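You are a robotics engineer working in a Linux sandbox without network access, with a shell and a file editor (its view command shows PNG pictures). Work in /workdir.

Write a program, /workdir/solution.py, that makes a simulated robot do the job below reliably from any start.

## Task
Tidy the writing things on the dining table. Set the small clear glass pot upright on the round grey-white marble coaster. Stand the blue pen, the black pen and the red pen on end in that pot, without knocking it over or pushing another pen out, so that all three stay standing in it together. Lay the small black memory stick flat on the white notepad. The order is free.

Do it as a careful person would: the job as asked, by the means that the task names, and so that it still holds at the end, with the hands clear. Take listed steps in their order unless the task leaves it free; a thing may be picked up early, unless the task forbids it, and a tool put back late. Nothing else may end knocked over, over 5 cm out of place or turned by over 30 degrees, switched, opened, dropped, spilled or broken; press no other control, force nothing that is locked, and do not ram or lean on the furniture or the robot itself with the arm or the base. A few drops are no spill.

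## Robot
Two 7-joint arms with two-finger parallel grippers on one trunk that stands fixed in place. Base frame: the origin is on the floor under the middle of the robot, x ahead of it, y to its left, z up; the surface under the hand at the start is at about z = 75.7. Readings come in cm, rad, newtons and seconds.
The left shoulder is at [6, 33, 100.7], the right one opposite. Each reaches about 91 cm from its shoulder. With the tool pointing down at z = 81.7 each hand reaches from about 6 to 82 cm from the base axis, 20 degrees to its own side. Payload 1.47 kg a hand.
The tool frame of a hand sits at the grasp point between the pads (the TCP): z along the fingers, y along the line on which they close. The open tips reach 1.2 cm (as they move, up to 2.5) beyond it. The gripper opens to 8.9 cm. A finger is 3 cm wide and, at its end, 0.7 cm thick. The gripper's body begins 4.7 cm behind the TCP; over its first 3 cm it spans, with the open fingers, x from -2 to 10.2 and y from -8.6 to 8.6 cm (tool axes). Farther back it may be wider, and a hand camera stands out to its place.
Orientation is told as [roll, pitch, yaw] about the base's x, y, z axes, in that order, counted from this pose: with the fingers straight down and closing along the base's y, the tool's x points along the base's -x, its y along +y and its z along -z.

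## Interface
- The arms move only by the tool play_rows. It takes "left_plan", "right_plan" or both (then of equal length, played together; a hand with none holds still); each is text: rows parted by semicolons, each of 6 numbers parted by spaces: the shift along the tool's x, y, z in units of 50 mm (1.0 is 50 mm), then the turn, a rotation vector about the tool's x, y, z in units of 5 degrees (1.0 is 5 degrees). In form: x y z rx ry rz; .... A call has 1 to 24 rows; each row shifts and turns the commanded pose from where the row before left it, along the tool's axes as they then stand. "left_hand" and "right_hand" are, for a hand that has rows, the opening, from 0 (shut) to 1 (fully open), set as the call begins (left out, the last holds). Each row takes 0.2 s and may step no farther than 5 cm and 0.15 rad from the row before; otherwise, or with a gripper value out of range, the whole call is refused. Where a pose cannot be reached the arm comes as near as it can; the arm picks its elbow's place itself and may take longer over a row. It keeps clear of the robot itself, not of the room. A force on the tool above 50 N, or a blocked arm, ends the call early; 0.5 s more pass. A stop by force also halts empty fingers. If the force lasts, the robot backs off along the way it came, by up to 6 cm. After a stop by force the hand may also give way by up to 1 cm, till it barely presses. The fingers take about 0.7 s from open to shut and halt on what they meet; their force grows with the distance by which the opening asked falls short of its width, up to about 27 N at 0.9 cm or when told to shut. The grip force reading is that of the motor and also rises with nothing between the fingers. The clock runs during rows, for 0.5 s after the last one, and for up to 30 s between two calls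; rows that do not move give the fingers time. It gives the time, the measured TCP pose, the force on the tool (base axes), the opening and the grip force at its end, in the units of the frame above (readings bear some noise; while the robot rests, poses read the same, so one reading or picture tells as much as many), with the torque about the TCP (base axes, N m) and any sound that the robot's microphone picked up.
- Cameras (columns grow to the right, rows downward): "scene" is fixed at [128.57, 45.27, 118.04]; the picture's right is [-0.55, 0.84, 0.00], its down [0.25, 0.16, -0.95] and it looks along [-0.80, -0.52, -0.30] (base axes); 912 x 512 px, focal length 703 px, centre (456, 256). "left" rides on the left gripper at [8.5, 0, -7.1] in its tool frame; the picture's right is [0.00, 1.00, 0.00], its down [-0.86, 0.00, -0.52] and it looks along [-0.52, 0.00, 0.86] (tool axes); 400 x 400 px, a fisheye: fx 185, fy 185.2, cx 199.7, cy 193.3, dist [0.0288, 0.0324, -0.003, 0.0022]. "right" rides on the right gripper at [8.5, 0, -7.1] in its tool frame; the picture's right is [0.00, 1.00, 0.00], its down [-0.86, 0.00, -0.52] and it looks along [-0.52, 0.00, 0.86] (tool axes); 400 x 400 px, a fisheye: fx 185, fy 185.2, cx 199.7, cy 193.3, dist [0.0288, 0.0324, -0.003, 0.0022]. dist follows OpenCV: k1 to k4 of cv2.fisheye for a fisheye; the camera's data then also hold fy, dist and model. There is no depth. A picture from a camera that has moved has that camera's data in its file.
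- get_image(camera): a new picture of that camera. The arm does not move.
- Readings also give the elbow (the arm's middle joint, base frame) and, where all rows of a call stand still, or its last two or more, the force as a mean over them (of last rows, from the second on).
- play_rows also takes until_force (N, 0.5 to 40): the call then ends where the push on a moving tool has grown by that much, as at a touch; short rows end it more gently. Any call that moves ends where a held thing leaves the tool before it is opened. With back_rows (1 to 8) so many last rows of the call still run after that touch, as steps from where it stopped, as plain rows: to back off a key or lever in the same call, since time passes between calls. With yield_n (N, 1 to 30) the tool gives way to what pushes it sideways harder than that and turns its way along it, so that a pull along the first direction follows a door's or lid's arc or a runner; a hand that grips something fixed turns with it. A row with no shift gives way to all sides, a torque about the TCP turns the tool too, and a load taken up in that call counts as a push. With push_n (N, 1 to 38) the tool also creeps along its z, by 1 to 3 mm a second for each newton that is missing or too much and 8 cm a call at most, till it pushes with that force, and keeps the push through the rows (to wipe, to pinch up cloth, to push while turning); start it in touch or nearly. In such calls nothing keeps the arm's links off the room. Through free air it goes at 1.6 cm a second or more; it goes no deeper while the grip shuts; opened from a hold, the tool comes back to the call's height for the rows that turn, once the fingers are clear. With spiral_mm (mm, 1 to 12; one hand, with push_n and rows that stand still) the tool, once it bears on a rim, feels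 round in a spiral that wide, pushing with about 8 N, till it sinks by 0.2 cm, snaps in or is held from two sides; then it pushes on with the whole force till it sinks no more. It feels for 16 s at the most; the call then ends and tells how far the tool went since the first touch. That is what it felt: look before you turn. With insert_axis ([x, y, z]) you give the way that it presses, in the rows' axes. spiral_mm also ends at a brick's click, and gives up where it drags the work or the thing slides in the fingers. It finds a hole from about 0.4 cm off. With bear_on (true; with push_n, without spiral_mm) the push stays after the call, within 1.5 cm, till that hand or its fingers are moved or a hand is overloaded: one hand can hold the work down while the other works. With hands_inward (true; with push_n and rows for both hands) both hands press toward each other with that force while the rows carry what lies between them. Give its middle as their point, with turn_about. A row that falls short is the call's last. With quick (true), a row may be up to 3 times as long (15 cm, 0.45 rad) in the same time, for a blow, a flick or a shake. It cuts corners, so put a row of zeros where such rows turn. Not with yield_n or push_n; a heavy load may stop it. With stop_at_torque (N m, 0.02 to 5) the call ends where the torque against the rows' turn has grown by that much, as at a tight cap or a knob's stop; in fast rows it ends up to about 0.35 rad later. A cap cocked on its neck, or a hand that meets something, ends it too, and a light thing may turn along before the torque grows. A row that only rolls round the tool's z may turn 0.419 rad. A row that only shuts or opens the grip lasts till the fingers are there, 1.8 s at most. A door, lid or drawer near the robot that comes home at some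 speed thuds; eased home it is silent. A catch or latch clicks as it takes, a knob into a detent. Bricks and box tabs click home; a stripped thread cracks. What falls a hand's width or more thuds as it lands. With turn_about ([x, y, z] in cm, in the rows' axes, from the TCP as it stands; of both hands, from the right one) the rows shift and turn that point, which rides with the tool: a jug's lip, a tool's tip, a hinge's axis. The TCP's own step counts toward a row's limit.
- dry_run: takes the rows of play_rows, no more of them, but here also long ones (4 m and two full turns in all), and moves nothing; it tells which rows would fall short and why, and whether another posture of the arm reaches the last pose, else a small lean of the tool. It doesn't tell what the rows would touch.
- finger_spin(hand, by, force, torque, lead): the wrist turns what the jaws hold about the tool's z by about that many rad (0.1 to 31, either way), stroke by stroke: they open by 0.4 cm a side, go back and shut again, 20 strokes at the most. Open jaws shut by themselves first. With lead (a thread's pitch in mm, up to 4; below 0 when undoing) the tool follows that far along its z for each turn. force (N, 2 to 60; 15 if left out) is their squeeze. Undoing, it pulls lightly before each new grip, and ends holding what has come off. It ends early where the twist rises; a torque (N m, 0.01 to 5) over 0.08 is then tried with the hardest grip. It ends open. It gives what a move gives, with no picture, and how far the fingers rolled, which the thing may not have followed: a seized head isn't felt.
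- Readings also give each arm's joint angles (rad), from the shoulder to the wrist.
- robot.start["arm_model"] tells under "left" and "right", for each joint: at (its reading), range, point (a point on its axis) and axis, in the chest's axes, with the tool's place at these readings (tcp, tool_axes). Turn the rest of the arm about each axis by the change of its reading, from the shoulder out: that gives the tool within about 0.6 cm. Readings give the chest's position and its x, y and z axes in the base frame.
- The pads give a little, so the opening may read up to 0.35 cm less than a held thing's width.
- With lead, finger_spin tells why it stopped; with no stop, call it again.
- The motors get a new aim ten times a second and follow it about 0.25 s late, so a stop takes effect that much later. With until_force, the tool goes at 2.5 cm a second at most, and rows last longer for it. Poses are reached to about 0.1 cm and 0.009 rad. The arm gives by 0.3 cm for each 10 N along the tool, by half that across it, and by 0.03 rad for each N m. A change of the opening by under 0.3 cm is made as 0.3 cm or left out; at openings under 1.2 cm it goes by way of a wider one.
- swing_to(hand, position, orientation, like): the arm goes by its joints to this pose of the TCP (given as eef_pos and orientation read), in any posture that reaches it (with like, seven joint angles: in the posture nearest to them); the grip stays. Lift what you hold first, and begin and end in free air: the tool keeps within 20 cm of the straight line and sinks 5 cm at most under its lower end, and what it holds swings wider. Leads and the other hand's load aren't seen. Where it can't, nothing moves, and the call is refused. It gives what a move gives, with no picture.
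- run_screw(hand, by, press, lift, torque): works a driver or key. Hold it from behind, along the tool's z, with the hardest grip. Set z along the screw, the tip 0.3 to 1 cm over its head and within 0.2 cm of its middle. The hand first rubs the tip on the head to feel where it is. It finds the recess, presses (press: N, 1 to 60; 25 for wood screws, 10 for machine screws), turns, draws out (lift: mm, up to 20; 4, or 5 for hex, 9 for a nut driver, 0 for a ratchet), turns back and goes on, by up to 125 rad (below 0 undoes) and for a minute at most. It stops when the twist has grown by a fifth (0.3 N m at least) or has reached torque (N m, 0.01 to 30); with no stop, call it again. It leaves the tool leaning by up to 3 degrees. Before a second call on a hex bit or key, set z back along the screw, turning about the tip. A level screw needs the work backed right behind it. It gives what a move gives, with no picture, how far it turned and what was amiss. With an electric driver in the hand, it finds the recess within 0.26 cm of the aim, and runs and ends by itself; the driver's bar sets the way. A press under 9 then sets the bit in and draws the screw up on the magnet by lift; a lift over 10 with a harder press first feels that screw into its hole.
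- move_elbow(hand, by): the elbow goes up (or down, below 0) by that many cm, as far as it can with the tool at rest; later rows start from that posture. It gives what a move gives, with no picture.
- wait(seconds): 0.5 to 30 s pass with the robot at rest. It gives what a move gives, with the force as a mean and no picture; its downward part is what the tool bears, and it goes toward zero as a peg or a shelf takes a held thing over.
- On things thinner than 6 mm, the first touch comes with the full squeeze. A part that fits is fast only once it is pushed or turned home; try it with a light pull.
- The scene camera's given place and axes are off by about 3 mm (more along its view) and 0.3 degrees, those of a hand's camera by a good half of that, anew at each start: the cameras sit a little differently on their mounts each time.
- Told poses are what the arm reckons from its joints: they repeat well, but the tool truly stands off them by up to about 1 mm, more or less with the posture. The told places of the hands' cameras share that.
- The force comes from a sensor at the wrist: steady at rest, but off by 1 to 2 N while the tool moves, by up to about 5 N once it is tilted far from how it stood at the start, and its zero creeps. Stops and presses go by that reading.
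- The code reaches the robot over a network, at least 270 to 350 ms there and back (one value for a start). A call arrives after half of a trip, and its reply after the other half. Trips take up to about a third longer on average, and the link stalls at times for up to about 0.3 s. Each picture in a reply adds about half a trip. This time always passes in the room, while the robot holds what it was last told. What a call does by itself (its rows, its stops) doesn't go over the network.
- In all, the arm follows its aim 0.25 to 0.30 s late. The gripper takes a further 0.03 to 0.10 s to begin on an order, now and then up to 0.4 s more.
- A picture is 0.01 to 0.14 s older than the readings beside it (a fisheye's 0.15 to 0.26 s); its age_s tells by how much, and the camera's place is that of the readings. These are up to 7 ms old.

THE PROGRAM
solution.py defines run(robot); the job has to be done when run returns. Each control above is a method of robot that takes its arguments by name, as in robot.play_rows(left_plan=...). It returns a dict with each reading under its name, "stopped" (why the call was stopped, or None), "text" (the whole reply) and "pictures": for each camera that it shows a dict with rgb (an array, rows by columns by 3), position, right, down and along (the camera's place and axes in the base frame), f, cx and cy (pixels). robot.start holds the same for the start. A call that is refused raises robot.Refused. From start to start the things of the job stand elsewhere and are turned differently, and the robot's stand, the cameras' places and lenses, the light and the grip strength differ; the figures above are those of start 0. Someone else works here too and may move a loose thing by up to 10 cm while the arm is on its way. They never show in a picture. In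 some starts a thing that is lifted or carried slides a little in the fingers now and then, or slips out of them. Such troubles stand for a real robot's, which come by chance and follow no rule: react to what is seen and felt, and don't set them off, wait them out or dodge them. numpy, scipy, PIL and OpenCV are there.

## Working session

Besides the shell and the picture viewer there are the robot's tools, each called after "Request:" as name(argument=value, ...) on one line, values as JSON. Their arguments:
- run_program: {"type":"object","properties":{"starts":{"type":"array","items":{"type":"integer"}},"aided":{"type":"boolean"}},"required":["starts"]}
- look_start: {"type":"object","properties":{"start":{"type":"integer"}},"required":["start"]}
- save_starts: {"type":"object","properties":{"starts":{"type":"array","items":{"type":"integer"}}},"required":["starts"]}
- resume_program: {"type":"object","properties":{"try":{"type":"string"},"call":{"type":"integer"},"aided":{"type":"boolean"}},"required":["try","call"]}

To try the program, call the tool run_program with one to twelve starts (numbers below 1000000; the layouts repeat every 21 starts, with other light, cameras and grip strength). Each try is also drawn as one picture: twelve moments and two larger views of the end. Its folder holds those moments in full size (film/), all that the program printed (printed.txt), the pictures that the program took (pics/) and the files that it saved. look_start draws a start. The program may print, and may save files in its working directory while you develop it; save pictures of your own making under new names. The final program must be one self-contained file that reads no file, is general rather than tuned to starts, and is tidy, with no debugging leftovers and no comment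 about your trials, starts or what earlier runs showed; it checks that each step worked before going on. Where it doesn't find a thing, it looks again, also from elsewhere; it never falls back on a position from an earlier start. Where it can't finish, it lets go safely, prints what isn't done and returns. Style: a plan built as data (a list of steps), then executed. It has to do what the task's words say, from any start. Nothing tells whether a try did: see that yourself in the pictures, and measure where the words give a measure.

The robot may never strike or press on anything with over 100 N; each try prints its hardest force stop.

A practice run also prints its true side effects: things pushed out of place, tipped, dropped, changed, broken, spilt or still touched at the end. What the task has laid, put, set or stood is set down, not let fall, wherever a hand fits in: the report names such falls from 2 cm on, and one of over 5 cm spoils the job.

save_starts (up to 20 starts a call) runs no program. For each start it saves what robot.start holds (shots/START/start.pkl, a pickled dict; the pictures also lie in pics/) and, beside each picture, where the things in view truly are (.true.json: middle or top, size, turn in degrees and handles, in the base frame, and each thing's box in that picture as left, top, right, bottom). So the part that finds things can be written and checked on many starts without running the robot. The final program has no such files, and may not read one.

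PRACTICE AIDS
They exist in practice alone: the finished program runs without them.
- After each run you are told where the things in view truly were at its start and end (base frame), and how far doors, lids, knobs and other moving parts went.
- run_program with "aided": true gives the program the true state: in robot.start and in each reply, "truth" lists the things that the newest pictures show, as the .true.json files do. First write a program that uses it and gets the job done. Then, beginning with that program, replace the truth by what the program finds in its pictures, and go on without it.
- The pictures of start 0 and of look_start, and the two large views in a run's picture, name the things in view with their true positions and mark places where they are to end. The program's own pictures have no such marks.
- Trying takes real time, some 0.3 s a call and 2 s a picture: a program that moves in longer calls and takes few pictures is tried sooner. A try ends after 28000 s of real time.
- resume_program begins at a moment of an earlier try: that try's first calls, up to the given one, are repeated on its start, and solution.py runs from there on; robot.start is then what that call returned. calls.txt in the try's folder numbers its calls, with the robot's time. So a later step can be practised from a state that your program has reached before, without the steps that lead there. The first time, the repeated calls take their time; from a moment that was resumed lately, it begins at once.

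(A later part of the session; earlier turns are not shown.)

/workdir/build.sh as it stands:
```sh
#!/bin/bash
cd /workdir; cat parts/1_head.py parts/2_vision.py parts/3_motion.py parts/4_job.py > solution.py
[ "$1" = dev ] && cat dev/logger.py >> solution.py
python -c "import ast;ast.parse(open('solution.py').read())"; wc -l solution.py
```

View /workdir/runs/020_start123/film.png

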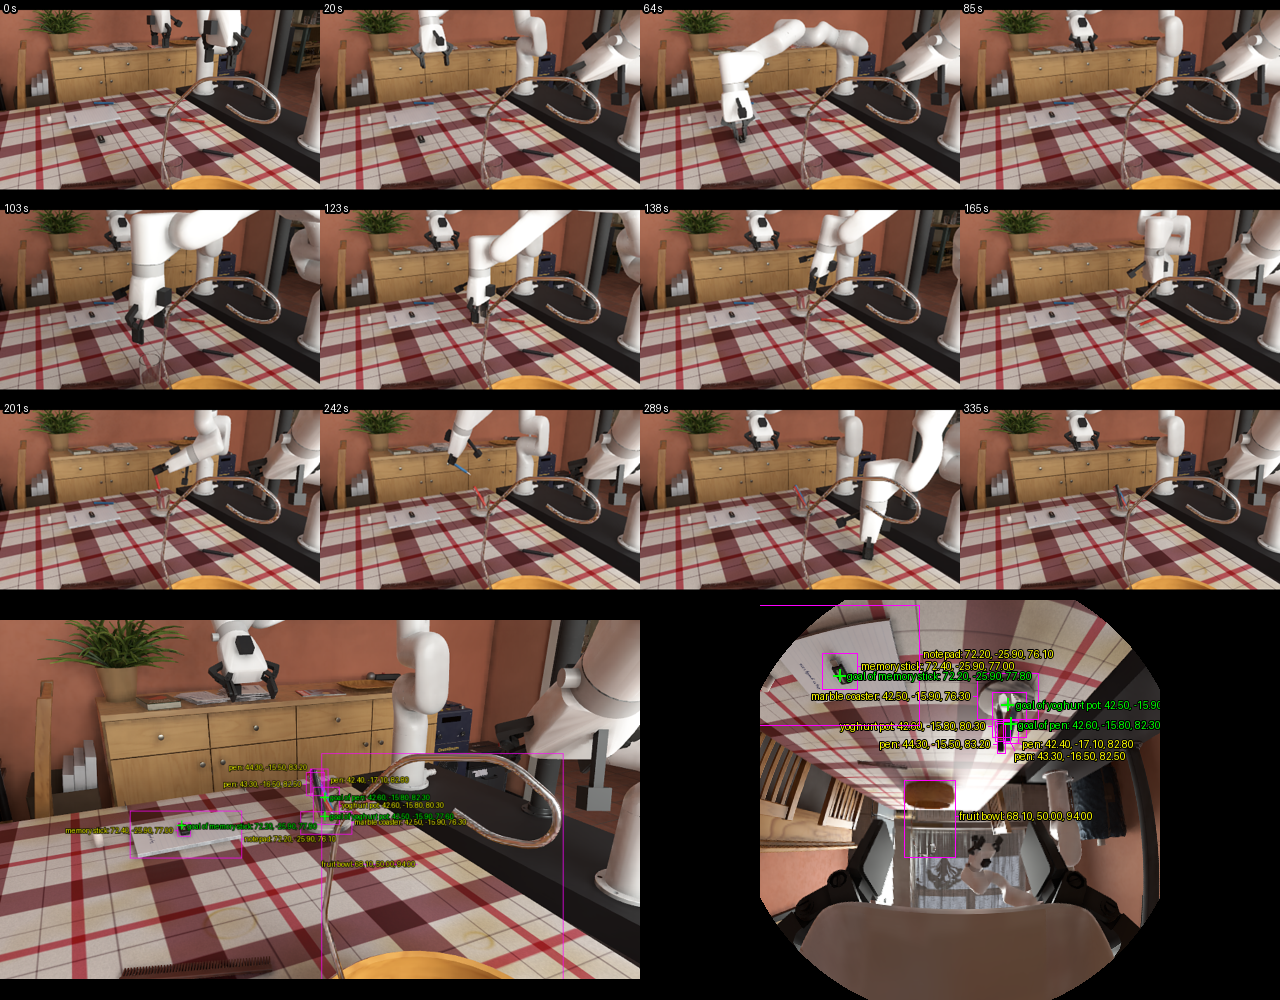

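Request:
run_program(starts=[42003,42004,42005,42006,42007,42008,42009,42010,42011,42012,42013,42014])

```text
start 42003: the program ran to its end; ended at 279 s after 127 calls; force stops 0; side effects: none; picture: runs/021_start42003/film.png
truly, at the start (base frame, cm): yoghurt pot middle [60.9, 22.8, 79.1], turned 62.0 degrees; marble coaster middle [57.4, 7.1, 76.3], turned -64.0 degrees; pen middle [46.8, -16.1, 76.2], turned -165.0 degrees; pen middle [35.2, 11.9, 76.2], turned -53.0 degrees; pen middle [40.0, -6.1, 76.2], turned 146.0 degrees; memory stick middle [73.6, 6.8, 76.2], turned -85.0 degrees; notepad middle [67.6, -26.3, 76.1], turned -139.0 degrees
truly, at the end (base frame, cm): yoghurt pot middle [57.4, 7.3, 80.3], turned 62.0 degrees; marble coaster middle [57.4, 7.1, 76.3], turned -64.0 degrees; pen middle [58.1, 8.6, 82.9], turned 177.0 degrees; pen middle [58.2, 6.3, 82.7], turned -179.0 degrees; pen middle [58.4, 7.4, 82.5], turned -179.0 degrees; memory stick middle [67.5, -26.3, 77.0], turned -87.0 degrees; notepad middle [67.6, -26.3, 76.1], turned -139.0 degrees; fruit bowl middle [59.5, 60.5, 94.0], turned -50.0 degrees; comb middle [77.6, 31.5, 76.0], turned -13.0 degrees
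All done.

start 42004: the program ran to its end; ended at 296 s after 134 calls; force stops 0; side effects: none; picture: runs/021_start42004/film.png
truly, at the start (base frame, cm): yoghurt pot middle [70.4, 29.4, 79.1], turned -10.0 degrees; marble coaster middle [64.1, 0.6, 76.3], turned 21.0 degrees; pen middle [49.6, -32.0, 76.2], turned -170.0 degrees; pen middle [41.1, 20.0, 76.2], turned -66.0 degrees; pen middle [43.5, -5.3, 76.2], turned -134.0 degrees; memory stick middle [78.5, 1.5, 76.2], turned -96.0 degrees; notepad middle [71.8, -30.3, 76.1], turned 127.0 degrees
truly, at the end (base frame, cm): yoghurt pot middle [64.0, 0.8, 80.3], turned -11.0 degrees; marble coaster middle [64.1, 0.6, 76.3], turned 21.0 degrees; pen middle [64.7, 2.4, 83.3], turned -3.0 degrees; pen middle [64.9, 0.1, 82.6], turned -176.0 degrees; pen middle [65.0, 1.2, 82.5], turned -177.0 degrees; memory stick middle [71.7, -29.9, 77.0], turned -96.0 degrees; notepad middle [71.9, -30.3, 76.1], turned 127.0 degrees; fruit bowl middle [75.1, 56.9, 94.0], turned -61.0 degrees
All done.

start 42005: the program ran to its end; ended at 265 s after 121 calls; force stops 0; side effects: none; picture: runs/021_start42005/film.png
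truly, at the start (base frame, cm): yoghurt pot middle [67.7, 31.9, 79.1], turned -74.0 degrees; marble coaster middle [63.0, 17.3, 76.3], turned -67.0 degrees; pen middle [65.6, -26.3, 76.2], turned -10.0 degrees; pen middle [49.0, 35.8, 76.2], turned 155.0 degrees; pen middle [63.2, 5.0, 76.2], turned 13.0 degrees; memory stick middle [75.2, 3.6, 76.2], turned -95.0 degrees; notepad middle [72.5, -17.1, 76.1], turned -95.0 degrees
truly, at the end (base frame, cm): yoghurt pot middle [62.6, 17.1, 80.3], turned -75.0 degrees; marble coaster middle [63.0, 17.3, 76.3], turned -67.0 degrees; pen middle [63.0, 15.6, 82.9], turned 170.0 degrees; pen middle [63.8, 18.0, 82.9], turned 162.0 degrees; pen middle [63.5, 16.6, 82.5], turned 167.0 degrees; memory stick middle [72.5, -17.0, 77.0], turned -95.0 degrees; notepad middle [72.5, -17.1, 76.1], turned -95.0 degrees; fruit bowl middle [70.3, 58.9, 94.0], turned -60.0 degrees; comb middle [83.2, 27.3, 76.0], turned -23.0 degrees; lip balm middle [89.3, -20.0, 77.2], turned -95.0 degrees
All done.

start 42006: the program ran to its end; ended at 278 s after 134 calls; force stops 0; side effects: none; picture: runs/021_start42006/film.png
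truly, at the start (base frame, cm): yoghurt pot middle [44.6, 33.4, 79.1], turned -119.0 degrees; marble coaster middle [55.0, 6.2, 76.3], turned 96.0 degrees; pen middle [64.5, -27.6, 76.2], turned 15.0 degrees; pen middle [32.0, 25.7, 76.2], turned -149.0 degrees; pen middle [39.6, -7.4, 76.2], turned 85.0 degrees; memory stick middle [73.4, 10.6, 76.2], turned -83.0 degrees; notepad middle [76.6, -15.4, 76.1], turned 99.0 degrees
truly, at the end (base frame, cm): yoghurt pot middle [55.1, 6.3, 80.3], turned -120.0 degrees; marble coaster middle [55.0, 6.2, 76.3], turned 96.0 degrees; pen middle [55.9, 5.0, 82.9], turned -177.0 degrees; pen middle [55.9, 7.2, 82.7], turned -179.0 degrees; pen middle [56.1, 6.1, 82.5], turned -179.0 degrees; memory stick middle [76.6, -15.5, 77.0], turned -86.0 degrees; notepad middle [76.6, -15.4, 76.1], turned 99.0 degrees; comb middle [76.6, 35.4, 76.0], turned -11.0 degrees; fruit bowl middle [57.6, 63.8, 94.0], turned -48.0 degrees
All done.

start 42007: the program ran to its end; ended at 264 s after 121 calls; force stops 0; side effects: none; picture: runs/021_start42007/film.png
truly, at the start (base frame, cm): yoghurt pot middle [44.4, 10.0, 79.1], turned 100.0 degrees; marble coaster middle [56.9, 9.6, 76.3], turned -7.0 degrees; pen middle [60.0, -20.3, 76.2], turned 113.0 degrees; pen middle [37.5, 19.7, 76.2], turned 10.0 degrees; pen middle [27.9, 3.5, 76.2], turned 161.0 degrees; memory stick middle [71.9, 11.8, 76.2], turned -83.0 degrees; notepad middle [74.7, -17.0, 76.1], turned 0.0 degrees
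truly, at the end (base frame, cm): yoghurt pot middle [56.8, 9.8, 80.3], turned 99.0 degrees; marble coaster middle [56.9, 9.6, 76.3], turned -7.0 degrees; pen middle [57.4, 11.2, 83.0], turned 179.0 degrees; pen middle [57.7, 10.1, 82.5], turned -178.0 degrees; pen middle [57.7, 8.8, 82.6], turned -178.0 degrees; memory stick middle [74.8, -16.9, 77.0], turned -83.0 degrees; notepad middle [74.7, -17.0, 76.1], turned 0.0 degrees; comb middle [75.0, 36.6, 76.0], turned -11.0 degrees; fruit bowl middle [56.0, 64.9, 94.0], turned -48.0 degrees
All done.

start 42008: the program ran to its end; ended at 294 s after 142 calls; force stops 0; side effects: none; picture: runs/021_start42008/film.png
truly, at the start (base frame, cm): yoghurt pot middle [55.3, 31.7, 79.1], turned 140.0 degrees; marble coaster middle [60.9, -2.4, 76.3], turned 150.0 degrees; pen middle [53.4, -35.1, 76.2], turned -174.0 degrees; pen middle [41.5, 9.7, 76.2], turned 67.0 degrees; pen middle [29.3, -22.1, 76.2], turned -171.0 degrees; memory stick middle [75.8, -0.8, 76.2], turned -96.0 degrees; notepad middle [73.9, -30.4, 76.1], turned 35.0 degrees
truly, at the end (base frame, cm): yoghurt pot middle [60.9, -2.3, 80.3], turned 136.0 degrees; marble coaster middle [60.9, -2.4, 76.3], turned 150.0 degrees; pen middle [62.3, -1.5, 83.1], turned -15.0 degrees; pen middle [61.8, -2.8, 82.5], turned 171.0 degrees; pen middle [61.1, -1.5, 83.0], turned 164.0 degrees; memory stick middle [73.8, -30.2, 77.0], turned -96.0 degrees; notepad middle [73.9, -30.4, 76.1], turned 35.0 degrees; fruit bowl middle [72.4, 54.6, 94.0], turned -61.0 degrees; lip balm middle [89.3, -24.7, 77.2], turned -96.0 degrees; comb middle [84.5, 22.6, 76.0], turned -24.0 degrees
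All done.

start 42009: the program ran to its end; ended at 332 s after 145 calls; force stops 0; side effects: none; picture: runs/021_start42009/film.png
truly, at the start (base frame, cm): yoghurt pot middle [53.3, 27.0, 79.1], turned 23.0 degrees; marble coaster middle [51.6, 6.1, 76.3], turned 51.0 degrees; pen middle [48.6, -35.1, 76.2], turned -96.0 degrees; pen middle [37.9, 25.2, 76.2], turned -29.0 degrees; pen middle [31.4, -0.6, 76.2], turned -107.0 degrees; memory stick middle [73.6, -3.9, 76.2], turned -91.0 degrees; notepad middle [66.5, -34.9, 76.1], turned 51.0 degrees
truly, at the end (base frame, cm): yoghurt pot middle [51.4, 6.0, 80.3], turned 24.0 degrees; marble coaster middle [51.6, 6.1, 76.3], turned 51.0 degrees; pen middle [51.9, 4.4, 83.1], turned 180.0 degrees; pen middle [52.6, 6.8, 82.7], turned 162.0 degrees; pen middle [52.3, 5.5, 82.5], turned 164.0 degrees; memory stick middle [66.5, -34.8, 77.0], turned -92.0 degrees; notepad middle [66.5, -34.9, 76.1], turned 51.0 degrees; fruit bowl middle [65.0, 50.9, 94.0], turned -56.0 degrees
All done.

start 42010: the program ran to its end; ended at 296 s after 128 calls; force stops 0; side effects: none; picture: runs/021_start42010/film.png
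truly, at the start (base frame, cm): yoghurt pot middle [55.6, 33.7, 79.1], turned 174.0 degrees; marble coaster middle [59.2, 13.6, 76.3], turned 13.0 degrees; pen middle [46.5, -9.5, 76.2], turned 5.0 degrees; pen middle [41.2, 13.2, 76.2], turned 155.0 degrees; pen middle [31.7, 2.1, 76.2], turned -84.0 degrees; memory stick middle [72.0, 15.0, 76.2], turned -84.0 degrees; notepad middle [67.0, -13.3, 76.1], turned 102.0 degrees
truly, at the end (base frame, cm): yoghurt pot middle [59.2, 13.6, 80.3], turned 174.0 degrees; marble coaster middle [59.2, 13.6, 76.3], turned 13.0 degrees; pen middle [60.3, 14.4, 82.7], turned 167.0 degrees; pen middle [60.1, 13.2, 82.5], turned 168.0 degrees; pen middle [59.7, 12.2, 82.9], turned 174.0 degrees; memory stick middle [67.0, -13.3, 77.0], turned -84.0 degrees; notepad middle [67.0, -13.3, 76.1], turned 102.0 degrees; comb middle [75.5, 39.7, 76.0], turned -12.0 degrees; fruit bowl middle [57.0, 68.4, 94.0], turned -49.0 degrees
All done.

start 42011: the program ran to its end; ended at 289 s after 135 calls; force stops 0; side effects: none; picture: runs/021_start42011/film.png
truly, at the start (base frame, cm): yoghurt pot middle [53.3, 33.1, 79.1], turned 121.0 degrees; marble coaster middle [60.7, 6.6, 76.3], turned -87.0 degrees; pen middle [45.2, -30.2, 76.2], turned 177.0 degrees; pen middle [45.2, 22.5, 76.2], turned 99.0 degrees; pen middle [30.6, 19.9, 76.2], turned -115.0 degrees; memory stick middle [73.4, 5.1, 76.2], turned -93.0 degrees; notepad middle [66.2, -23.1, 76.1], turned -117.0 degrees
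truly, at the end (base frame, cm): yoghurt pot middle [60.5, 6.9, 80.3], turned 117.0 degrees; marble coaster middle [60.7, 6.6, 76.3], turned -87.0 degrees; pen middle [61.6, 8.1, 83.1], turned -8.0 degrees; pen middle [61.6, 6.9, 82.5], turned 177.0 degrees; pen middle [61.3, 5.8, 82.8], turned 178.0 degrees; memory stick middle [66.1, -23.0, 77.0], turned -93.0 degrees; notepad middle [66.2, -23.1, 76.1], turned -117.0 degrees; fruit bowl middle [67.3, 60.2, 94.0], turned -58.0 degrees; comb middle [80.9, 28.9, 76.0], turned -21.0 degrees; lip balm middle [88.0, -18.2, 77.2], turned -93.0 degrees
All done.

start 42012: the program ran to its end; ended at 283 s after 127 calls; force stops 0; side effects: none; picture: runs/021_start42012/film.png
truly, at the start (base frame, cm): yoghurt pot middle [58.4, 20.3, 79.1], turned -160.0 degrees; marble coaster middle [45.9, 11.9, 76.3], turned 2.0 degrees; pen middle [44.6, -6.3, 76.2], turned 55.0 degrees; pen middle [34.2, 21.6, 76.2], turned 97.0 degrees; pen middle [32.9, 7.8, 76.2], turned 90.0 degrees; memory stick middle [74.4, 10.2, 76.2], turned -95.0 degrees; notepad middle [61.3, -18.1, 76.1], turned -65.0 degrees
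truly, at the end (base frame, cm): yoghurt pot middle [46.1, 12.2, 80.3], turned -166.0 degrees; marble coaster middle [45.9, 11.9, 76.3], turned 2.0 degrees; pen middle [47.3, 11.3, 82.8], turned -160.0 degrees; pen middle [46.5, 13.6, 82.8], turned -166.0 degrees; pen middle [47.0, 12.6, 82.5], turned -160.0 degrees; memory stick middle [61.3, -17.8, 77.0], turned -95.0 degrees; notepad middle [61.3, -18.1, 76.1], turned -65.0 degrees; comb middle [82.4, 33.9, 76.0], turned -23.0 degrees; fruit bowl middle [69.6, 65.5, 94.0], turned -60.0 degrees
All done.

start 42013: the program ran to its end; ended at 278 s after 123 calls; force stops 0; side effects: none; picture: runs/021_start42013/film.png
truly, at the start (base frame, cm): yoghurt pot middle [54.8, 24.3, 79.1], turned -149.0 degrees; marble coaster middle [59.6, -0.9, 76.3], turned 82.0 degrees; pen middle [52.6, -23.6, 76.2], turned 88.0 degrees; pen middle [43.4, 18.1, 76.2], turned 168.0 degrees; pen middle [33.2, 7.8, 76.2], turned 26.0 degrees; memory stick middle [73.3, 0.2, 76.2], turned -95.0 degrees; notepad middle [69.4, -30.9, 76.1], turned -108.0 degrees
truly, at the end (base frame, cm): yoghurt pot middle [59.4, -0.9, 80.3], turned -149.0 degrees; marble coaster middle [59.6, -0.9, 76.3], turned 82.0 degrees; pen middle [60.4, -1.1, 82.5], turned 178.0 degrees; pen middle [60.3, 0.0, 82.7], turned 178.0 degrees; pen middle [60.2, -2.2, 82.8], turned 179.0 degrees; memory stick middle [69.3, -31.0, 77.0], turned -95.0 degrees; notepad middle [69.5, -30.9, 76.1], turned -108.0 degrees; fruit bowl middle [68.5, 55.4, 94.0], turned -60.0 degrees; lip balm middle [87.2, -23.5, 77.2], turned -95.0 degrees
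All done.

start 42014: the program ran to its end; ended at 272 s after 121 calls; force stops 0; side effects: none; picture: runs/021_start42014/film.png
truly, at the start (base frame, cm): yoghurt pot middle [60.4, 25.5, 79.1], turned -126.0 degrees; marble coaster middle [46.3, 15.8, 76.3], turned -174.0 degrees; pen middle [64.3, -26.6, 76.2], turned 37.0 degrees; pen middle [42.3, 33.5, 76.2], turned 21.0 degrees; pen middle [33.3, 7.3, 76.2], turned 45.0 degrees; memory stick middle [74.3, 7.3, 76.2], turned -92.0 degrees; notepad middle [72.7, -13.5, 76.1], turned -92.0 degrees
truly, at the end (base frame, cm): yoghurt pot middle [46.0, 15.6, 80.3], turned -126.0 degrees; marble coaster middle [46.3, 15.8, 76.3], turned -174.0 degrees; pen middle [47.4, 14.9, 82.9], turned -144.0 degrees; pen middle [46.2, 16.9, 82.7], turned -149.0 degrees; pen middle [46.9, 16.0, 82.5], turned -148.0 degrees; memory stick middle [72.5, -13.4, 77.0], turned -92.0 degrees; notepad middle [72.7, -13.5, 76.1], turned -92.0 degrees; comb middle [81.1, 31.4, 76.0], turned -20.0 degrees; fruit bowl middle [66.5, 62.3, 94.0], turned -57.0 degrees
All done.
```

Request:
run_program(starts=[42015,42016,42017,42018,42019,42020,630000,630001,630002,630003,630004,630005])

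```text
start 42015: the program ran to its end; ended at 281 s after 127 calls; force stops 0; side effects: none; picture: runs/022_start42015/film.png
truly, at the start (base frame, cm): yoghurt pot middle [37.6, 32.8, 79.1], turned -107.0 degrees; marble coaster middle [61.2, 5.0, 76.3], turned 169.0 degrees; pen middle [52.2, -29.4, 76.2], turned 112.0 degrees; pen middle [39.8, 24.5, 76.2], turned -159.0 degrees; pen middle [29.3, 14.1, 76.2], turned -86.0 degrees; memory stick middle [73.5, 7.3, 76.2], turned -92.0 degrees; notepad middle [74.3, -16.9, 76.1], turned 86.0 degrees
truly, at the end (base frame, cm): yoghurt pot middle [61.3, 5.1, 80.3], turned -107.0 degrees; marble coaster middle [61.2, 5.0, 76.3], turned 169.0 degrees; pen middle [62.0, 3.8, 82.9], turned -178.0 degrees; pen middle [62.2, 5.0, 82.5], turned 177.0 degrees; pen middle [62.2, 6.1, 82.7], turned 176.0 degrees; memory stick middle [74.2, -16.7, 77.0], turned -92.0 degrees; notepad middle [74.3, -16.9, 76.1], turned 86.0 degrees; fruit bowl middle [65.6, 62.2, 94.0], turned -57.0 degrees
All done.

start 42016: the program ran to its end; ended at 290 s after 131 calls; force stops 0; side effects: none; picture: runs/022_start42016/film.png
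truly, at the start (base frame, cm): yoghurt pot middle [58.1, 25.3, 79.1], turned 55.0 degrees; marble coaster middle [60.7, -5.6, 76.3], turned -16.0 degrees; pen middle [51.8, -21.7, 76.2], turned 69.0 degrees; pen middle [39.7, 10.8, 76.2], turned -44.0 degrees; pen middle [38.1, -14.7, 76.2], turned 136.0 degrees; memory stick middle [74.1, -3.5, 76.2], turned -92.0 degrees; notepad middle [72.0, -33.4, 76.1], turned 57.0 degrees
truly, at the end (base frame, cm): yoghurt pot middle [60.6, -5.4, 80.3], turned 50.0 degrees; marble coaster middle [60.7, -5.6, 76.3], turned -16.0 degrees; pen middle [61.5, -5.1, 82.5], turned -164.0 degrees; pen middle [61.1, -3.7, 83.2], turned -180.0 degrees; pen middle [61.7, -6.1, 82.7], turned -164.0 degrees; memory stick middle [72.0, -33.4, 77.0], turned -90.0 degrees; notepad middle [72.0, -33.4, 76.1], turned 57.0 degrees; fruit bowl middle [66.7, 51.5, 94.0], turned -57.0 degrees; lip balm middle [89.2, -26.4, 77.2], turned -92.0 degrees
All done.

start 42017: the program ran to its end; ended at 389 s after 190 calls; force stops 0; side effects: none; picture: runs/022_start42017/film.png
truly, at the start (base frame, cm): yoghurt pot middle [65.0, 29.0, 79.1], turned 58.0 degrees; marble coaster middle [62.0, 3.0, 76.3], turned 100.0 degrees; pen middle [48.7, -8.2, 76.2], turned 140.0 degrees; pen middle [45.1, 26.0, 76.2], turned 164.0 degrees; pen middle [39.4, 5.3, 76.2], turned 171.0 degrees; memory stick middle [78.0, 1.1, 76.2], turned -89.0 degrees; notepad middle [61.1, -29.9, 76.1], turned -62.0 degrees
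truly, at the end (base frame, cm): yoghurt pot middle [61.8, 3.4, 80.3], turned 56.0 degrees; marble coaster middle [62.0, 3.0, 76.3], turned 100.0 degrees; pen middle [62.8, 3.4, 82.5], turned 176.0 degrees; pen middle [62.8, 2.1, 83.1], turned -4.0 degrees; pen middle [62.8, 4.5, 82.8], turned 172.0 degrees; memory stick middle [62.5, -26.3, 77.0], turned -70.0 degrees; notepad middle [61.3, -29.8, 76.1], turned -63.0 degrees; fruit bowl middle [68.0, 55.7, 94.0], turned -54.0 degrees
the stick slipped out of the fingers
could not get hold of the stick
could not get hold of the stick
the stick slipped out of the fingers
All done.

start 42018: the program ran to its end; ended at 292 s after 136 calls; force stops 0; side effects: none; picture: runs/022_start42018/film.png
truly, at the start (base frame, cm): yoghurt pot middle [63.6, 26.5, 79.1], turned -8.0 degrees; marble coaster middle [42.5, -15.9, 76.3], turned -109.0 degrees; pen middle [62.5, -37.4, 76.2], turned 148.0 degrees; pen middle [44.2, 21.8, 76.2], turned -46.0 degrees; pen middle [37.4, -1.7, 76.2], turned -42.0 degrees; memory stick middle [74.4, -5.1, 76.2], turned -93.0 degrees; notepad middle [72.2, -25.9, 76.1], turned -93.0 degrees; fruit bowl middle [68.1, 50.0, 94.0], turned -58.0 degrees
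truly, at the end (base frame, cm): yoghurt pot middle [42.5, -15.3, 80.3], turned -8.0 degrees; marble coaster middle [42.5, -15.9, 76.3], turned -109.0 degrees; pen middle [43.9, -14.7, 82.8], turned 145.0 degrees; pen middle [42.7, -16.8, 82.8], turned 151.0 degrees; pen middle [43.4, -15.9, 82.5], turned 150.0 degrees; memory stick middle [72.1, -25.9, 77.0], turned -95.0 degrees; notepad middle [72.2, -25.9, 76.1], turned -93.0 degrees; fruit bowl middle [68.1, 50.0, 94.0], turned -58.0 degrees
All done.

start 42019: the program ran to its end; ended at 316 s after 151 calls; force stops 0; side effects: none; picture: runs/022_start42019/film.png
truly, at the start (base frame, cm): yoghurt pot middle [53.2, 29.1, 79.1], turned -143.0 degrees; marble coaster middle [57.1, 6.8, 76.3], turned 93.0 degrees; pen middle [40.1, -14.8, 76.2], turned -139.0 degrees; pen middle [32.8, 14.9, 76.2], turned 169.0 degrees; pen middle [25.4, 4.4, 76.2], turned -10.0 degrees; memory stick middle [69.0, 4.3, 76.2], turned -89.0 degrees; notepad middle [68.5, -29.1, 76.1], turned 16.0 degrees
truly, at the end (base frame, cm): yoghurt pot middle [57.0, 7.1, 80.3], turned -143.0 degrees; marble coaster middle [57.1, 6.8, 76.3], turned 93.0 degrees; pen middle [57.6, 6.0, 82.7], turned 166.0 degrees; pen middle [58.1, 7.0, 82.5], turned 166.0 degrees; pen middle [58.1, 8.2, 82.9], turned 163.0 degrees; memory stick middle [68.7, -29.0, 77.0], turned -89.0 degrees; notepad middle [68.5, -29.1, 76.1], turned 16.0 degrees; fruit bowl middle [58.2, 58.7, 94.0], turned -54.0 degrees; comb middle [74.4, 28.7, 76.0], turned -17.0 degrees; lip balm middle [85.6, -17.6, 77.2], turned -89.0 degrees
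the right arm was stopped on its way
the black pen slipped out of the fingers
All done.

start 42020: the program ran to its end; ended at 270 s after 127 calls; force stops 0; side effects: none; picture: runs/022_start42020/film.png
truly, at the start (base frame, cm): yoghurt pot middle [56.9, 30.7, 79.1], turned 9.0 degrees; marble coaster middle [50.1, 2.9, 76.3], turned -163.0 degrees; pen middle [39.0, -8.7, 76.2], turned 168.0 degrees; pen middle [37.4, 27.0, 76.2], turned 115.0 degrees; pen middle [31.2, 11.4, 76.2], turned 29.0 degrees; memory stick middle [69.4, 2.9, 76.2], turned -90.0 degrees; notepad middle [62.0, -26.8, 76.1], turned 31.0 degrees
truly, at the end (base frame, cm): yoghurt pot middle [49.9, 2.9, 80.3], turned 8.0 degrees; marble coaster middle [50.1, 2.9, 76.3], turned -163.0 degrees; pen middle [50.9, 3.0, 82.5], turned 179.0 degrees; pen middle [50.7, 4.4, 83.0], turned 176.0 degrees; pen middle [50.9, 1.8, 82.8], turned -177.0 degrees; memory stick middle [62.1, -26.8, 77.0], turned -89.0 degrees; notepad middle [62.0, -26.8, 76.1], turned 31.0 degrees; fruit bowl middle [59.5, 57.5, 94.0], turned -55.0 degrees; comb middle [75.3, 27.2, 76.0], turned -18.0 degrees
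All done.

start 630000: the program ran to its end; ended at 304 s after 134 calls; force stops 0; side effects: none; picture: runs/022_start630000/film.png
truly, at the start (base frame, cm): yoghurt pot middle [45.4, 27.7, 79.1], turned 9.0 degrees; marble coaster middle [67.8, 2.5, 76.3], turned 70.0 degrees; pen middle [52.9, -36.1, 76.2], turned -63.0 degrees; pen middle [46.9, 3.8, 76.2], turned 30.0 degrees; pen middle [47.3, -10.7, 76.2], turned 98.0 degrees; memory stick middle [81.2, 0.5, 76.2], turned -93.0 degrees; notepad middle [70.8, -32.3, 76.1], turned 180.0 degrees
truly, at the end (base frame, cm): yoghurt pot middle [67.7, 2.7, 80.3], turned 8.0 degrees; marble coaster middle [67.8, 2.5, 76.3], turned 70.0 degrees; pen middle [68.0, 4.4, 83.2], turned -171.0 degrees; pen middle [68.6, 3.3, 82.5], turned -163.0 degrees; pen middle [68.9, 2.0, 82.6], turned -164.0 degrees; memory stick middle [70.8, -32.4, 77.0], turned -94.0 degrees; notepad middle [70.8, -32.3, 76.1], turned 180.0 degrees; fruit bowl middle [74.7, 55.6, 94.0], turned -58.0 degrees
All done.

start 630001: the program ran to its end; ended at 292 s after 130 calls; force stops 0; side effects: none; picture: runs/022_start630001/film.png
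truly, at the start (base frame, cm): yoghurt pot middle [50.4, 32.9, 79.1], turned 74.0 degrees; marble coaster middle [46.4, 15.5, 76.3], turned 158.0 degrees; pen middle [42.7, -29.7, 76.2], turned 89.0 degrees; pen middle [31.9, 21.8, 76.2], turned -68.0 degrees; pen middle [35.4, -20.3, 76.2], turned 10.0 degrees; memory stick middle [69.1, 6.3, 76.2], turned -88.0 degrees; notepad middle [55.4, -21.2, 76.1], turned 7.0 degrees
truly, at the end (base frame, cm): yoghurt pot middle [46.2, 15.7, 80.3], turned 75.0 degrees; marble coaster middle [46.4, 15.5, 76.3], turned 158.0 degrees; pen middle [46.8, 16.9, 82.8], turned -179.0 degrees; pen middle [47.1, 15.8, 82.5], turned -177.0 degrees; pen middle [47.2, 14.7, 82.7], turned -176.0 degrees; memory stick middle [55.5, -21.2, 77.0], turned -88.0 degrees; notepad middle [55.4, -21.2, 76.1], turned 7.0 degrees; fruit bowl middle [58.0, 60.7, 94.0], turned -53.0 degrees; comb middle [74.4, 30.7, 76.0], turned -16.0 degrees
All done.

start 630002: the program ran to its end; ended at 281 s after 123 calls; force stops 0; side effects: none; picture: runs/022_start630002/film.png
truly, at the start (base frame, cm): yoghurt pot middle [33.3, 27.2, 79.1], turned -3.0 degrees; marble coaster middle [56.7, 8.2, 76.3], turned -74.0 degrees; pen middle [44.3, -6.7, 76.2], turned -74.0 degrees; pen middle [39.6, 21.8, 76.2], turned -177.0 degrees; pen middle [32.3, -2.3, 76.2], turned 152.0 degrees; memory stick middle [69.8, 9.1, 76.2], turned -88.0 degrees; notepad middle [62.4, -24.0, 76.1], turned -125.0 degrees
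truly, at the end (base frame, cm): yoghurt pot middle [56.6, 8.3, 80.3], turned -3.0 degrees; marble coaster middle [56.7, 8.2, 76.3], turned -74.0 degrees; pen middle [57.5, 8.6, 82.5], turned -177.0 degrees; pen middle [57.6, 7.4, 82.6], turned -177.0 degrees; pen middle [57.1, 9.7, 83.0], turned -180.0 degrees; memory stick middle [62.6, -23.8, 77.0], turned -88.0 degrees; notepad middle [62.4, -24.0, 76.1], turned -125.0 degrees; comb middle [75.1, 33.5, 76.0], turned -16.0 degrees; fruit bowl middle [58.7, 63.5, 94.0], turned -53.0 degrees; lip balm middle [86.4, -12.8, 77.2], turned -88.0 degrees
All done.

start 630003: the program ran to its end; ended at 300 s after 136 calls; force stops 0; side effects: none; picture: runs/022_start630003/film.png
truly, at the start (base frame, cm): yoghurt pot middle [60.9, 22.8, 79.1], turned 62.0 degrees; marble coaster middle [57.4, 7.1, 76.3], turned -64.0 degrees; pen middle [46.8, -16.1, 76.2], turned -165.0 degrees; pen middle [35.2, 11.9, 76.2], turned -53.0 degrees; pen middle [40.0, -6.1, 76.2], turned 146.0 degrees; memory stick middle [73.6, 6.8, 76.2], turned -85.0 degrees; notepad middle [67.6, -26.3, 76.1], turned -139.0 degrees
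truly, at the end (base frame, cm): yoghurt pot middle [57.4, 7.1, 80.3], turned 60.0 degrees; marble coaster middle [57.4, 7.1, 76.3], turned -64.0 degrees; pen middle [57.8, 5.6, 83.0], turned 174.0 degrees; pen middle [58.6, 8.1, 82.9], turned 157.0 degrees; pen middle [58.3, 6.6, 82.5], turned 167.0 degrees; memory stick middle [67.5, -26.3, 77.0], turned -86.0 degrees; notepad middle [67.6, -26.3, 76.1], turned -139.0 degrees; fruit bowl middle [59.5, 60.5, 94.0], turned -50.0 degrees; comb middle [77.6, 31.5, 76.0], turned -13.0 degrees
All done.

start 630004: the program ran to its end; ended at 284 s after 130 calls; force stops 0; side effects: none; picture: runs/022_start630004/film.png
truly, at the start (base frame, cm): yoghurt pot middle [70.4, 29.4, 79.1], turned -10.0 degrees; marble coaster middle [64.1, 0.6, 76.3], turned 21.0 degrees; pen middle [49.6, -32.0, 76.2], turned -170.0 degrees; pen middle [41.1, 20.0, 76.2], turned -66.0 degrees; pen middle [43.5, -5.3, 76.2], turned -134.0 degrees; memory stick middle [78.5, 1.5, 76.2], turned -96.0 degrees; notepad middle [71.8, -30.3, 76.1], turned 127.0 degrees
truly, at the end (base frame, cm): yoghurt pot middle [64.0, 0.4, 80.3], turned -10.0 degrees; marble coaster middle [64.1, 0.6, 76.3], turned 21.0 degrees; pen middle [65.0, -0.9, 83.2], turned 9.0 degrees; pen middle [64.8, 1.4, 82.7], turned -178.0 degrees; pen middle [65.0, 0.4, 82.5], turned -177.0 degrees; memory stick middle [71.7, -30.3, 77.0], turned -97.0 degrees; notepad middle [71.8, -30.3, 76.1], turned 127.0 degrees; fruit bowl middle [75.1, 56.9, 94.0], turned -61.0 degrees
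All done.

start 630005: the program ran to its end; ended at 308 s after 139 calls; force stops 0; side effects: none; picture: runs/022_start630005/film.png
truly, at the start (base frame, cm): yoghurt pot middle [67.7, 31.9, 79.1], turned -74.0 degrees; marble coaster middle [63.0, 17.3, 76.3], turned -67.0 degrees; pen middle [65.6, -26.3, 76.2], turned -10.0 degrees; pen middle [49.0, 35.8, 76.2], turned 155.0 degrees; pen middle [63.2, 5.0, 76.2], turned 13.0 degrees; memory stick middle [75.2, 3.6, 76.2], turned -95.0 degrees; notepad middle [72.5, -17.1, 76.1], turned -95.0 degrees
truly, at the end (base frame, cm): yoghurt pot middle [62.8, 17.2, 80.3], turned -75.0 degrees; marble coaster middle [63.0, 17.3, 76.3], turned -67.0 degrees; pen middle [63.6, 18.4, 82.8], turned 177.0 degrees; pen middle [63.7, 16.2, 82.7], turned -179.0 degrees; pen middle [63.8, 17.4, 82.5], turned -179.0 degrees; memory stick middle [72.8, -17.1, 77.0], turned -100.0 degrees; notepad middle [72.5, -17.1, 76.1], turned -95.0 degrees; fruit bowl middle [70.3, 58.9, 94.0], turned -60.0 degrees; comb middle [83.2, 27.3, 76.0], turned -23.0 degrees; lip balm middle [89.3, -20.0, 77.2], turned -95.0 degrees
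All done.
```

Request:
run_program(starts=[630006,630007,630008,630009,630010,630011,630012,630013,630014,630015,630016,630017])

```text
start 630006: the program ran to its end; ended at 286 s after 128 calls; force stops 0; side effects: none; picture: runs/023_start630006/film.png
truly, at the start (base frame, cm): yoghurt pot middle [44.6, 33.4, 79.1], turned -119.0 degrees; marble coaster middle [55.0, 6.2, 76.3], turned 96.0 degrees; pen middle [64.5, -27.6, 76.2], turned 15.0 degrees; pen middle [32.0, 25.7, 76.2], turned -149.0 degrees; pen middle [39.6, -7.4, 76.2], turned 85.0 degrees; memory stick middle [73.4, 10.6, 76.2], turned -83.0 degrees; notepad middle [76.6, -15.4, 76.1], turned 99.0 degrees
truly, at the end (base frame, cm): yoghurt pot middle [54.9, 6.3, 80.3], turned -122.0 degrees; marble coaster middle [55.0, 6.2, 76.3], turned 96.0 degrees; pen middle [55.8, 5.0, 82.9], turned -173.0 degrees; pen middle [55.7, 7.3, 82.7], turned -179.0 degrees; pen middle [55.9, 6.2, 82.5], turned -179.0 degrees; memory stick middle [76.6, -15.5, 77.0], turned -85.0 degrees; notepad middle [76.6, -15.4, 76.1], turned 99.0 degrees; comb middle [76.6, 35.4, 76.0], turned -11.0 degrees; fruit bowl middle [57.6, 63.8, 94.0], turned -48.0 degrees
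All done.

start 630007: the program ran to its end; ended at 278 s after 128 calls; force stops 0; side effects: none; picture: runs/023_start630007/film.png
truly, at the start (base frame, cm): yoghurt pot middle [44.4, 10.0, 79.1], turned 100.0 degrees; marble coaster middle [56.9, 9.6, 76.3], turned -7.0 degrees; pen middle [60.0, -20.3, 76.2], turned 113.0 degrees; pen middle [37.5, 19.7, 76.2], turned 10.0 degrees; pen middle [27.9, 3.5, 76.2], turned 161.0 degrees; memory stick middle [71.9, 11.8, 76.2], turned -83.0 degrees; notepad middle [74.7, -17.0, 76.1], turned 0.0 degrees
truly, at the end (base frame, cm): yoghurt pot middle [56.8, 9.7, 80.3], turned 100.0 degrees; marble coaster middle [56.9, 9.6, 76.3], turned -7.0 degrees; pen middle [57.4, 11.2, 83.0], turned 176.0 degrees; pen middle [57.7, 10.0, 82.6], turned -179.0 degrees; pen middle [57.8, 8.8, 82.6], turned -178.0 degrees; memory stick middle [74.6, -16.8, 77.0], turned -83.0 degrees; notepad middle [74.7, -17.0, 76.1], turned 0.0 degrees; comb middle [75.0, 36.6, 76.0], turned -11.0 degrees; fruit bowl middle [56.0, 64.9, 94.0], turned -48.0 degrees
All done.

start 630008: the program ran to its end; ended at 296 s after 130 calls; force stops 0; side effects: none; picture: runs/023_start630008/film.png
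truly, at the start (base frame, cm): yoghurt pot middle [55.3, 31.7, 79.1], turned 140.0 degrees; marble coaster middle [60.9, -2.4, 76.3], turned 150.0 degrees; pen middle [53.4, -35.1, 76.2], turned -174.0 degrees; pen middle [41.5, 9.7, 76.2], turned 67.0 degrees; pen middle [29.3, -22.1, 76.2], turned -171.0 degrees; memory stick middle [75.8, -0.8, 76.2], turned -96.0 degrees; notepad middle [73.9, -30.4, 76.1], turned 35.0 degrees
truly, at the end (base frame, cm): yoghurt pot middle [60.7, -2.7, 80.3], turned 139.0 degrees; marble coaster middle [60.9, -2.4, 76.3], turned 150.0 degrees; pen middle [62.0, -1.8, 83.0], turned -9.0 degrees; pen middle [61.6, -3.0, 82.5], turned 170.0 degrees; pen middle [61.2, -4.0, 82.9], turned 174.0 degrees; memory stick middle [73.8, -30.3, 77.0], turned -97.0 degrees; notepad middle [73.9, -30.4, 76.1], turned 35.0 degrees; fruit bowl middle [72.4, 54.6, 94.0], turned -61.0 degrees; lip balm middle [89.3, -24.7, 77.2], turned -96.0 degrees; comb middle [84.5, 22.6, 76.0], turned -24.0 degrees
All done.

start 630009: the program ran to its end; ended at 304 s after 136 calls; force stops 0; side effects: none; picture: runs/023_start630009/film.png
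truly, at the start (base frame, cm): yoghurt pot middle [53.3, 27.0, 79.1], turned 23.0 degrees; marble coaster middle [51.6, 6.1, 76.3], turned 51.0 degrees; pen middle [48.6, -35.1, 76.2], turned -96.0 degrees; pen middle [37.9, 25.2, 76.2], turned -29.0 degrees; pen middle [31.4, -0.6, 76.2], turned -107.0 degrees; memory stick middle [73.6, -3.9, 76.2], turned -91.0 degrees; notepad middle [66.5, -34.9, 76.1], turned 51.0 degrees
truly, at the end (base frame, cm): yoghurt pot middle [51.7, 6.1, 80.3], turned 23.0 degrees; marble coaster middle [51.6, 6.1, 76.3], turned 51.0 degrees; pen middle [52.3, 4.7, 83.0], turned -178.0 degrees; pen middle [52.7, 7.1, 82.7], turned 172.0 degrees; pen middle [52.6, 5.9, 82.6], turned 177.0 degrees; memory stick middle [66.2, -35.0, 77.0], turned -91.0 degrees; notepad middle [66.5, -34.9, 76.1], turned 51.0 degrees; fruit bowl middle [65.0, 50.9, 94.0], turned -56.0 degrees
All done.

start 630010: the program ran to its end; ended at 320 s after 143 calls; force stops 0; side effects: none; picture: runs/023_start630010/film.png
truly, at the start (base frame, cm): yoghurt pot middle [55.6, 33.7, 79.1], turned 174.0 degrees; marble coaster middle [59.2, 13.6, 76.3], turned 13.0 degrees; pen middle [46.5, -9.5, 76.2], turned 5.0 degrees; pen middle [41.2, 13.2, 76.2], turned 155.0 degrees; pen middle [31.7, 2.1, 76.2], turned -84.0 degrees; memory stick middle [72.0, 15.0, 76.2], turned -84.0 degrees; notepad middle [67.0, -13.3, 76.1], turned 102.0 degrees
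truly, at the end (base frame, cm): yoghurt pot middle [59.1, 13.8, 80.3], turned 174.0 degrees; marble coaster middle [59.2, 13.6, 76.3], turned 13.0 degrees; pen middle [60.4, 14.5, 83.1], turned 159.0 degrees; pen middle [60.0, 13.2, 82.5], turned 168.0 degrees; pen middle [59.3, 14.9, 83.1], turned 170.0 degrees; memory stick middle [67.0, -13.2, 77.0], turned -87.0 degrees; notepad middle [67.0, -13.3, 76.1], turned 102.0 degrees; comb middle [75.5, 39.7, 76.0], turned -12.0 degrees; fruit bowl middle [57.0, 68.4, 94.0], turned -49.0 degrees
the black pen slipped out of the fingers
All done.

start 630011: the program ran to its end; ended at 308 s after 141 calls; force stops 0; side effects: none; picture: runs/023_start630011/film.png
truly, at the start (base frame, cm): yoghurt pot middle [53.3, 33.1, 79.1], turned 121.0 degrees; marble coaster middle [60.7, 6.6, 76.3], turned -88.0 degrees; pen middle [45.2, -30.2, 76.2], turned 177.0 degrees; pen middle [45.2, 22.5, 76.2], turned 99.0 degrees; pen middle [30.6, 19.8, 76.2], turned -115.0 degrees; memory stick middle [73.4, 5.1, 76.2], turned -94.0 degrees; notepad middle [66.2, -23.1, 76.1], turned -117.0 degrees
truly, at the end (base frame, cm): yoghurt pot middle [60.7, 6.7, 80.3], turned 120.0 degrees; marble coaster middle [60.7, 6.6, 76.3], turned -88.0 degrees; pen middle [61.7, 8.1, 83.2], turned -7.0 degrees; pen middle [61.8, 6.8, 82.5], turned 180.0 degrees; pen middle [61.7, 5.5, 82.8], turned -174.0 degrees; memory stick middle [66.2, -23.1, 77.0], turned -95.0 degrees; notepad middle [66.3, -23.1, 76.1], turned -117.0 degrees; fruit bowl middle [67.3, 60.2, 94.0], turned -59.0 degrees; comb middle [80.9, 28.9, 76.0], turned -22.0 degrees; lip balm middle [88.0, -18.2, 77.2], turned -94.0 degrees
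the red pen slipped out of the fingers
All done.

start 630012: the program ran to its end; ended at 485 s after 222 calls; force stops 0; side effects: none; picture: runs/023_start630012/film.png
truly, at the start (base frame, cm): yoghurt pot middle [58.4, 20.3, 79.1], turned -160.0 degrees; marble coaster middle [45.9, 11.9, 76.3], turned 2.0 degrees; pen middle [44.6, -6.3, 76.2], turned 55.0 degrees; pen middle [34.2, 21.6, 76.2], turned 97.0 degrees; pen middle [32.9, 7.8, 76.2], turned 90.0 degrees; memory stick middle [74.4, 10.2, 76.2], turned -95.0 degrees; notepad middle [61.3, -18.1, 76.1], turned -65.0 degrees
truly, at the end (base frame, cm): yoghurt pot middle [45.8, 11.8, 80.3], turned -161.0 degrees; marble coaster middle [45.9, 11.9, 76.3], turned 2.0 degrees; pen middle [46.4, 13.0, 82.7], turned -167.0 degrees; pen middle [46.9, 10.8, 82.9], turned -162.0 degrees; pen middle [46.8, 11.8, 82.5], turned -167.0 degrees; memory stick middle [61.3, -18.1, 77.0], turned -96.0 degrees; notepad middle [61.3, -18.1, 76.1], turned -65.0 degrees; comb middle [82.4, 33.9, 76.0], turned -23.0 degrees; fruit bowl middle [69.6, 65.5, 94.0], turned -60.0 degrees
the pot is no longer where it was
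the pot is no longer where it was
the pot is no longer where it was
All done.

start 630013: the program ran to its end; ended at 268 s after 122 calls; force stops 0; side effects: none; picture: runs/023_start630013/film.png
truly, at the start (base frame, cm): yoghurt pot middle [54.8, 24.3, 79.1], turned -149.0 degrees; marble coaster middle [59.6, -0.9, 76.3], turned 82.0 degrees; pen middle [52.6, -23.6, 76.2], turned 88.0 degrees; pen middle [43.4, 18.1, 76.2], turned 168.0 degrees; pen middle [33.2, 7.8, 76.2], turned 26.0 degrees; memory stick middle [73.3, 0.2, 76.2], turned -95.0 degrees; notepad middle [69.4, -30.9, 76.1], turned -108.0 degrees
truly, at the end (base frame, cm): yoghurt pot middle [59.6, -0.8, 80.3], turned -144.0 degrees; marble coaster middle [59.6, -0.9, 76.3], turned 82.0 degrees; pen middle [60.5, -1.3, 82.5], turned 170.0 degrees; pen middle [60.7, 0.0, 82.6], turned 170.0 degrees; pen middle [60.0, -2.3, 82.9], turned 174.0 degrees; memory stick middle [69.8, -28.1, 77.0], turned -95.0 degrees; notepad middle [69.4, -30.9, 76.1], turned -108.0 degrees; fruit bowl middle [68.5, 55.4, 94.0], turned -60.0 degrees; lip balm middle [87.2, -23.5, 77.2], turned -95.0 degrees
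the stick slipped out of the fingers
All done.

start 630014: the program ran to its end; ended at 305 s after 141 calls; force stops 0; side effects: none; picture: runs/023_start630014/film.png
truly, at the start (base frame, cm): yoghurt pot middle [60.4, 25.5, 79.1], turned -126.0 degrees; marble coaster middle [46.3, 15.8, 76.3], turned -174.0 degrees; pen middle [64.3, -26.6, 76.2], turned 37.0 degrees; pen middle [42.3, 33.5, 76.2], turned 21.0 degrees; pen middle [33.3, 7.3, 76.2], turned 45.0 degrees; memory stick middle [74.3, 7.3, 76.2], turned -92.0 degrees; notepad middle [72.7, -13.5, 76.1], turned -92.0 degrees
truly, at the end (base frame, cm): yoghurt pot middle [46.2, 15.3, 80.3], turned -123.0 degrees; marble coaster middle [46.3, 15.8, 76.3], turned -174.0 degrees; pen middle [45.9, 16.7, 82.7], turned -30.0 degrees; pen middle [47.2, 13.8, 83.1], turned -163.0 degrees; pen middle [47.3, 15.0, 82.5], turned -171.0 degrees; memory stick middle [72.7, -13.5, 77.0], turned -92.0 degrees; notepad middle [72.7, -13.5, 76.1], turned -92.0 degrees; fruit bowl middle [66.5, 62.3, 94.0], turned -57.0 degrees; comb middle [81.1, 31.4, 76.0], turned -20.0 degrees
All done.

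start 630015: the program ran to its end; ended at 282 s after 129 calls; force stops 0; side effects: none; picture: runs/023_start630015/film.png
truly, at the start (base frame, cm): yoghurt pot middle [37.6, 32.8, 79.1], turned -107.0 degrees; marble coaster middle [61.2, 5.0, 76.3], turned 169.0 degrees; pen middle [52.2, -29.4, 76.2], turned 112.0 degrees; pen middle [39.8, 24.4, 76.2], turned -159.0 degrees; pen middle [29.3, 14.1, 76.2], turned -86.0 degrees; memory stick middle [73.5, 7.3, 76.2], turned -92.0 degrees; notepad middle [74.3, -16.9, 76.1], turned 86.0 degrees
truly, at the end (base frame, cm): yoghurt pot middle [61.1, 5.0, 80.3], turned -107.0 degrees; marble coaster middle [61.2, 5.0, 76.3], turned 169.0 degrees; pen middle [61.9, 3.9, 82.8], turned -179.0 degrees; pen middle [62.1, 5.0, 82.5], turned -180.0 degrees; pen middle [61.9, 6.3, 82.8], turned -179.0 degrees; memory stick middle [74.2, -16.9, 77.0], turned -93.0 degrees; notepad middle [74.3, -16.9, 76.1], turned 86.0 degrees; comb middle [80.2, 31.3, 76.0], turned -20.0 degrees; fruit bowl middle [65.6, 62.2, 94.0], turned -57.0 degrees
All done.

start 630016: the program ran to its end; ended at 360 s after 162 calls; force stops 0; side effects: none; picture: runs/023_start630016/film.png
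truly, at the start (base frame, cm): yoghurt pot middle [58.1, 25.3, 79.1], turned 55.0 degrees; marble coaster middle [60.7, -5.6, 76.3], turned -16.0 degrees; pen middle [51.8, -21.7, 76.2], turned 69.0 degrees; pen middle [39.7, 10.8, 76.2], turned -44.0 degrees; pen middle [38.1, -14.7, 76.2], turned 136.0 degrees; memory stick middle [74.1, -3.5, 76.2], turned -92.0 degrees; notepad middle [72.0, -33.4, 76.1], turned 57.0 degrees
truly, at the end (base frame, cm): yoghurt pot middle [61.2, -5.6, 80.3], turned 62.0 degrees; marble coaster middle [60.7, -5.6, 76.3], turned -16.0 degrees; pen middle [62.2, -5.7, 82.5], turned -177.0 degrees; pen middle [62.1, -6.9, 82.9], turned -175.0 degrees; pen middle [62.1, -4.5, 82.7], turned -179.0 degrees; memory stick middle [72.1, -33.4, 77.0], turned -92.0 degrees; notepad middle [72.0, -33.4, 76.1], turned 57.0 degrees; fruit bowl middle [66.7, 51.5, 94.0], turned -57.0 degrees; lip balm middle [89.2, -26.4, 77.2], turned -92.0 degrees
the red pen slipped out of the fingers
the right arm was stopped on its way
the black pen slipped out of the fingers
All done.

start 630017: the program ran to its end; ended at 276 s after 133 calls; force stops 0; side effects: none; picture: runs/023_start630017/film.png
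truly, at the start (base frame, cm): yoghurt pot middle [65.0, 29.0, 79.1], turned 58.0 degrees; marble coaster middle [62.0, 3.0, 76.3], turned 100.0 degrees; pen middle [48.7, -8.2, 76.2], turned 140.0 degrees; pen middle [45.1, 26.0, 76.2], turned 164.0 degrees; pen middle [39.4, 5.3, 76.2], turned 171.0 degrees; memory stick middle [78.0, 1.1, 76.2], turned -89.0 degrees; notepad middle [61.1, -29.9, 76.1], turned -62.0 degrees
truly, at the end (base frame, cm): yoghurt pot middle [62.0, 3.0, 80.3], turned 53.0 degrees; marble coaster middle [62.0, 3.0, 76.3], turned 100.0 degrees; pen middle [63.0, 3.2, 82.5], turned -179.0 degrees; pen middle [62.9, 4.4, 83.1], turned 0.0 degrees; pen middle [63.0, 2.0, 82.7], turned -178.0 degrees; memory stick middle [61.1, -30.0, 77.0], turned -90.0 degrees; notepad middle [61.1, -29.9, 76.1], turned -62.0 degrees; fruit bowl middle [68.0, 55.7, 94.0], turned -54.0 degrees
All done.
```

```bash
cd /workdir && cp solution.py dev/solution_v2.py && ./build.sh dev
```

```text
1467 solution.py
```

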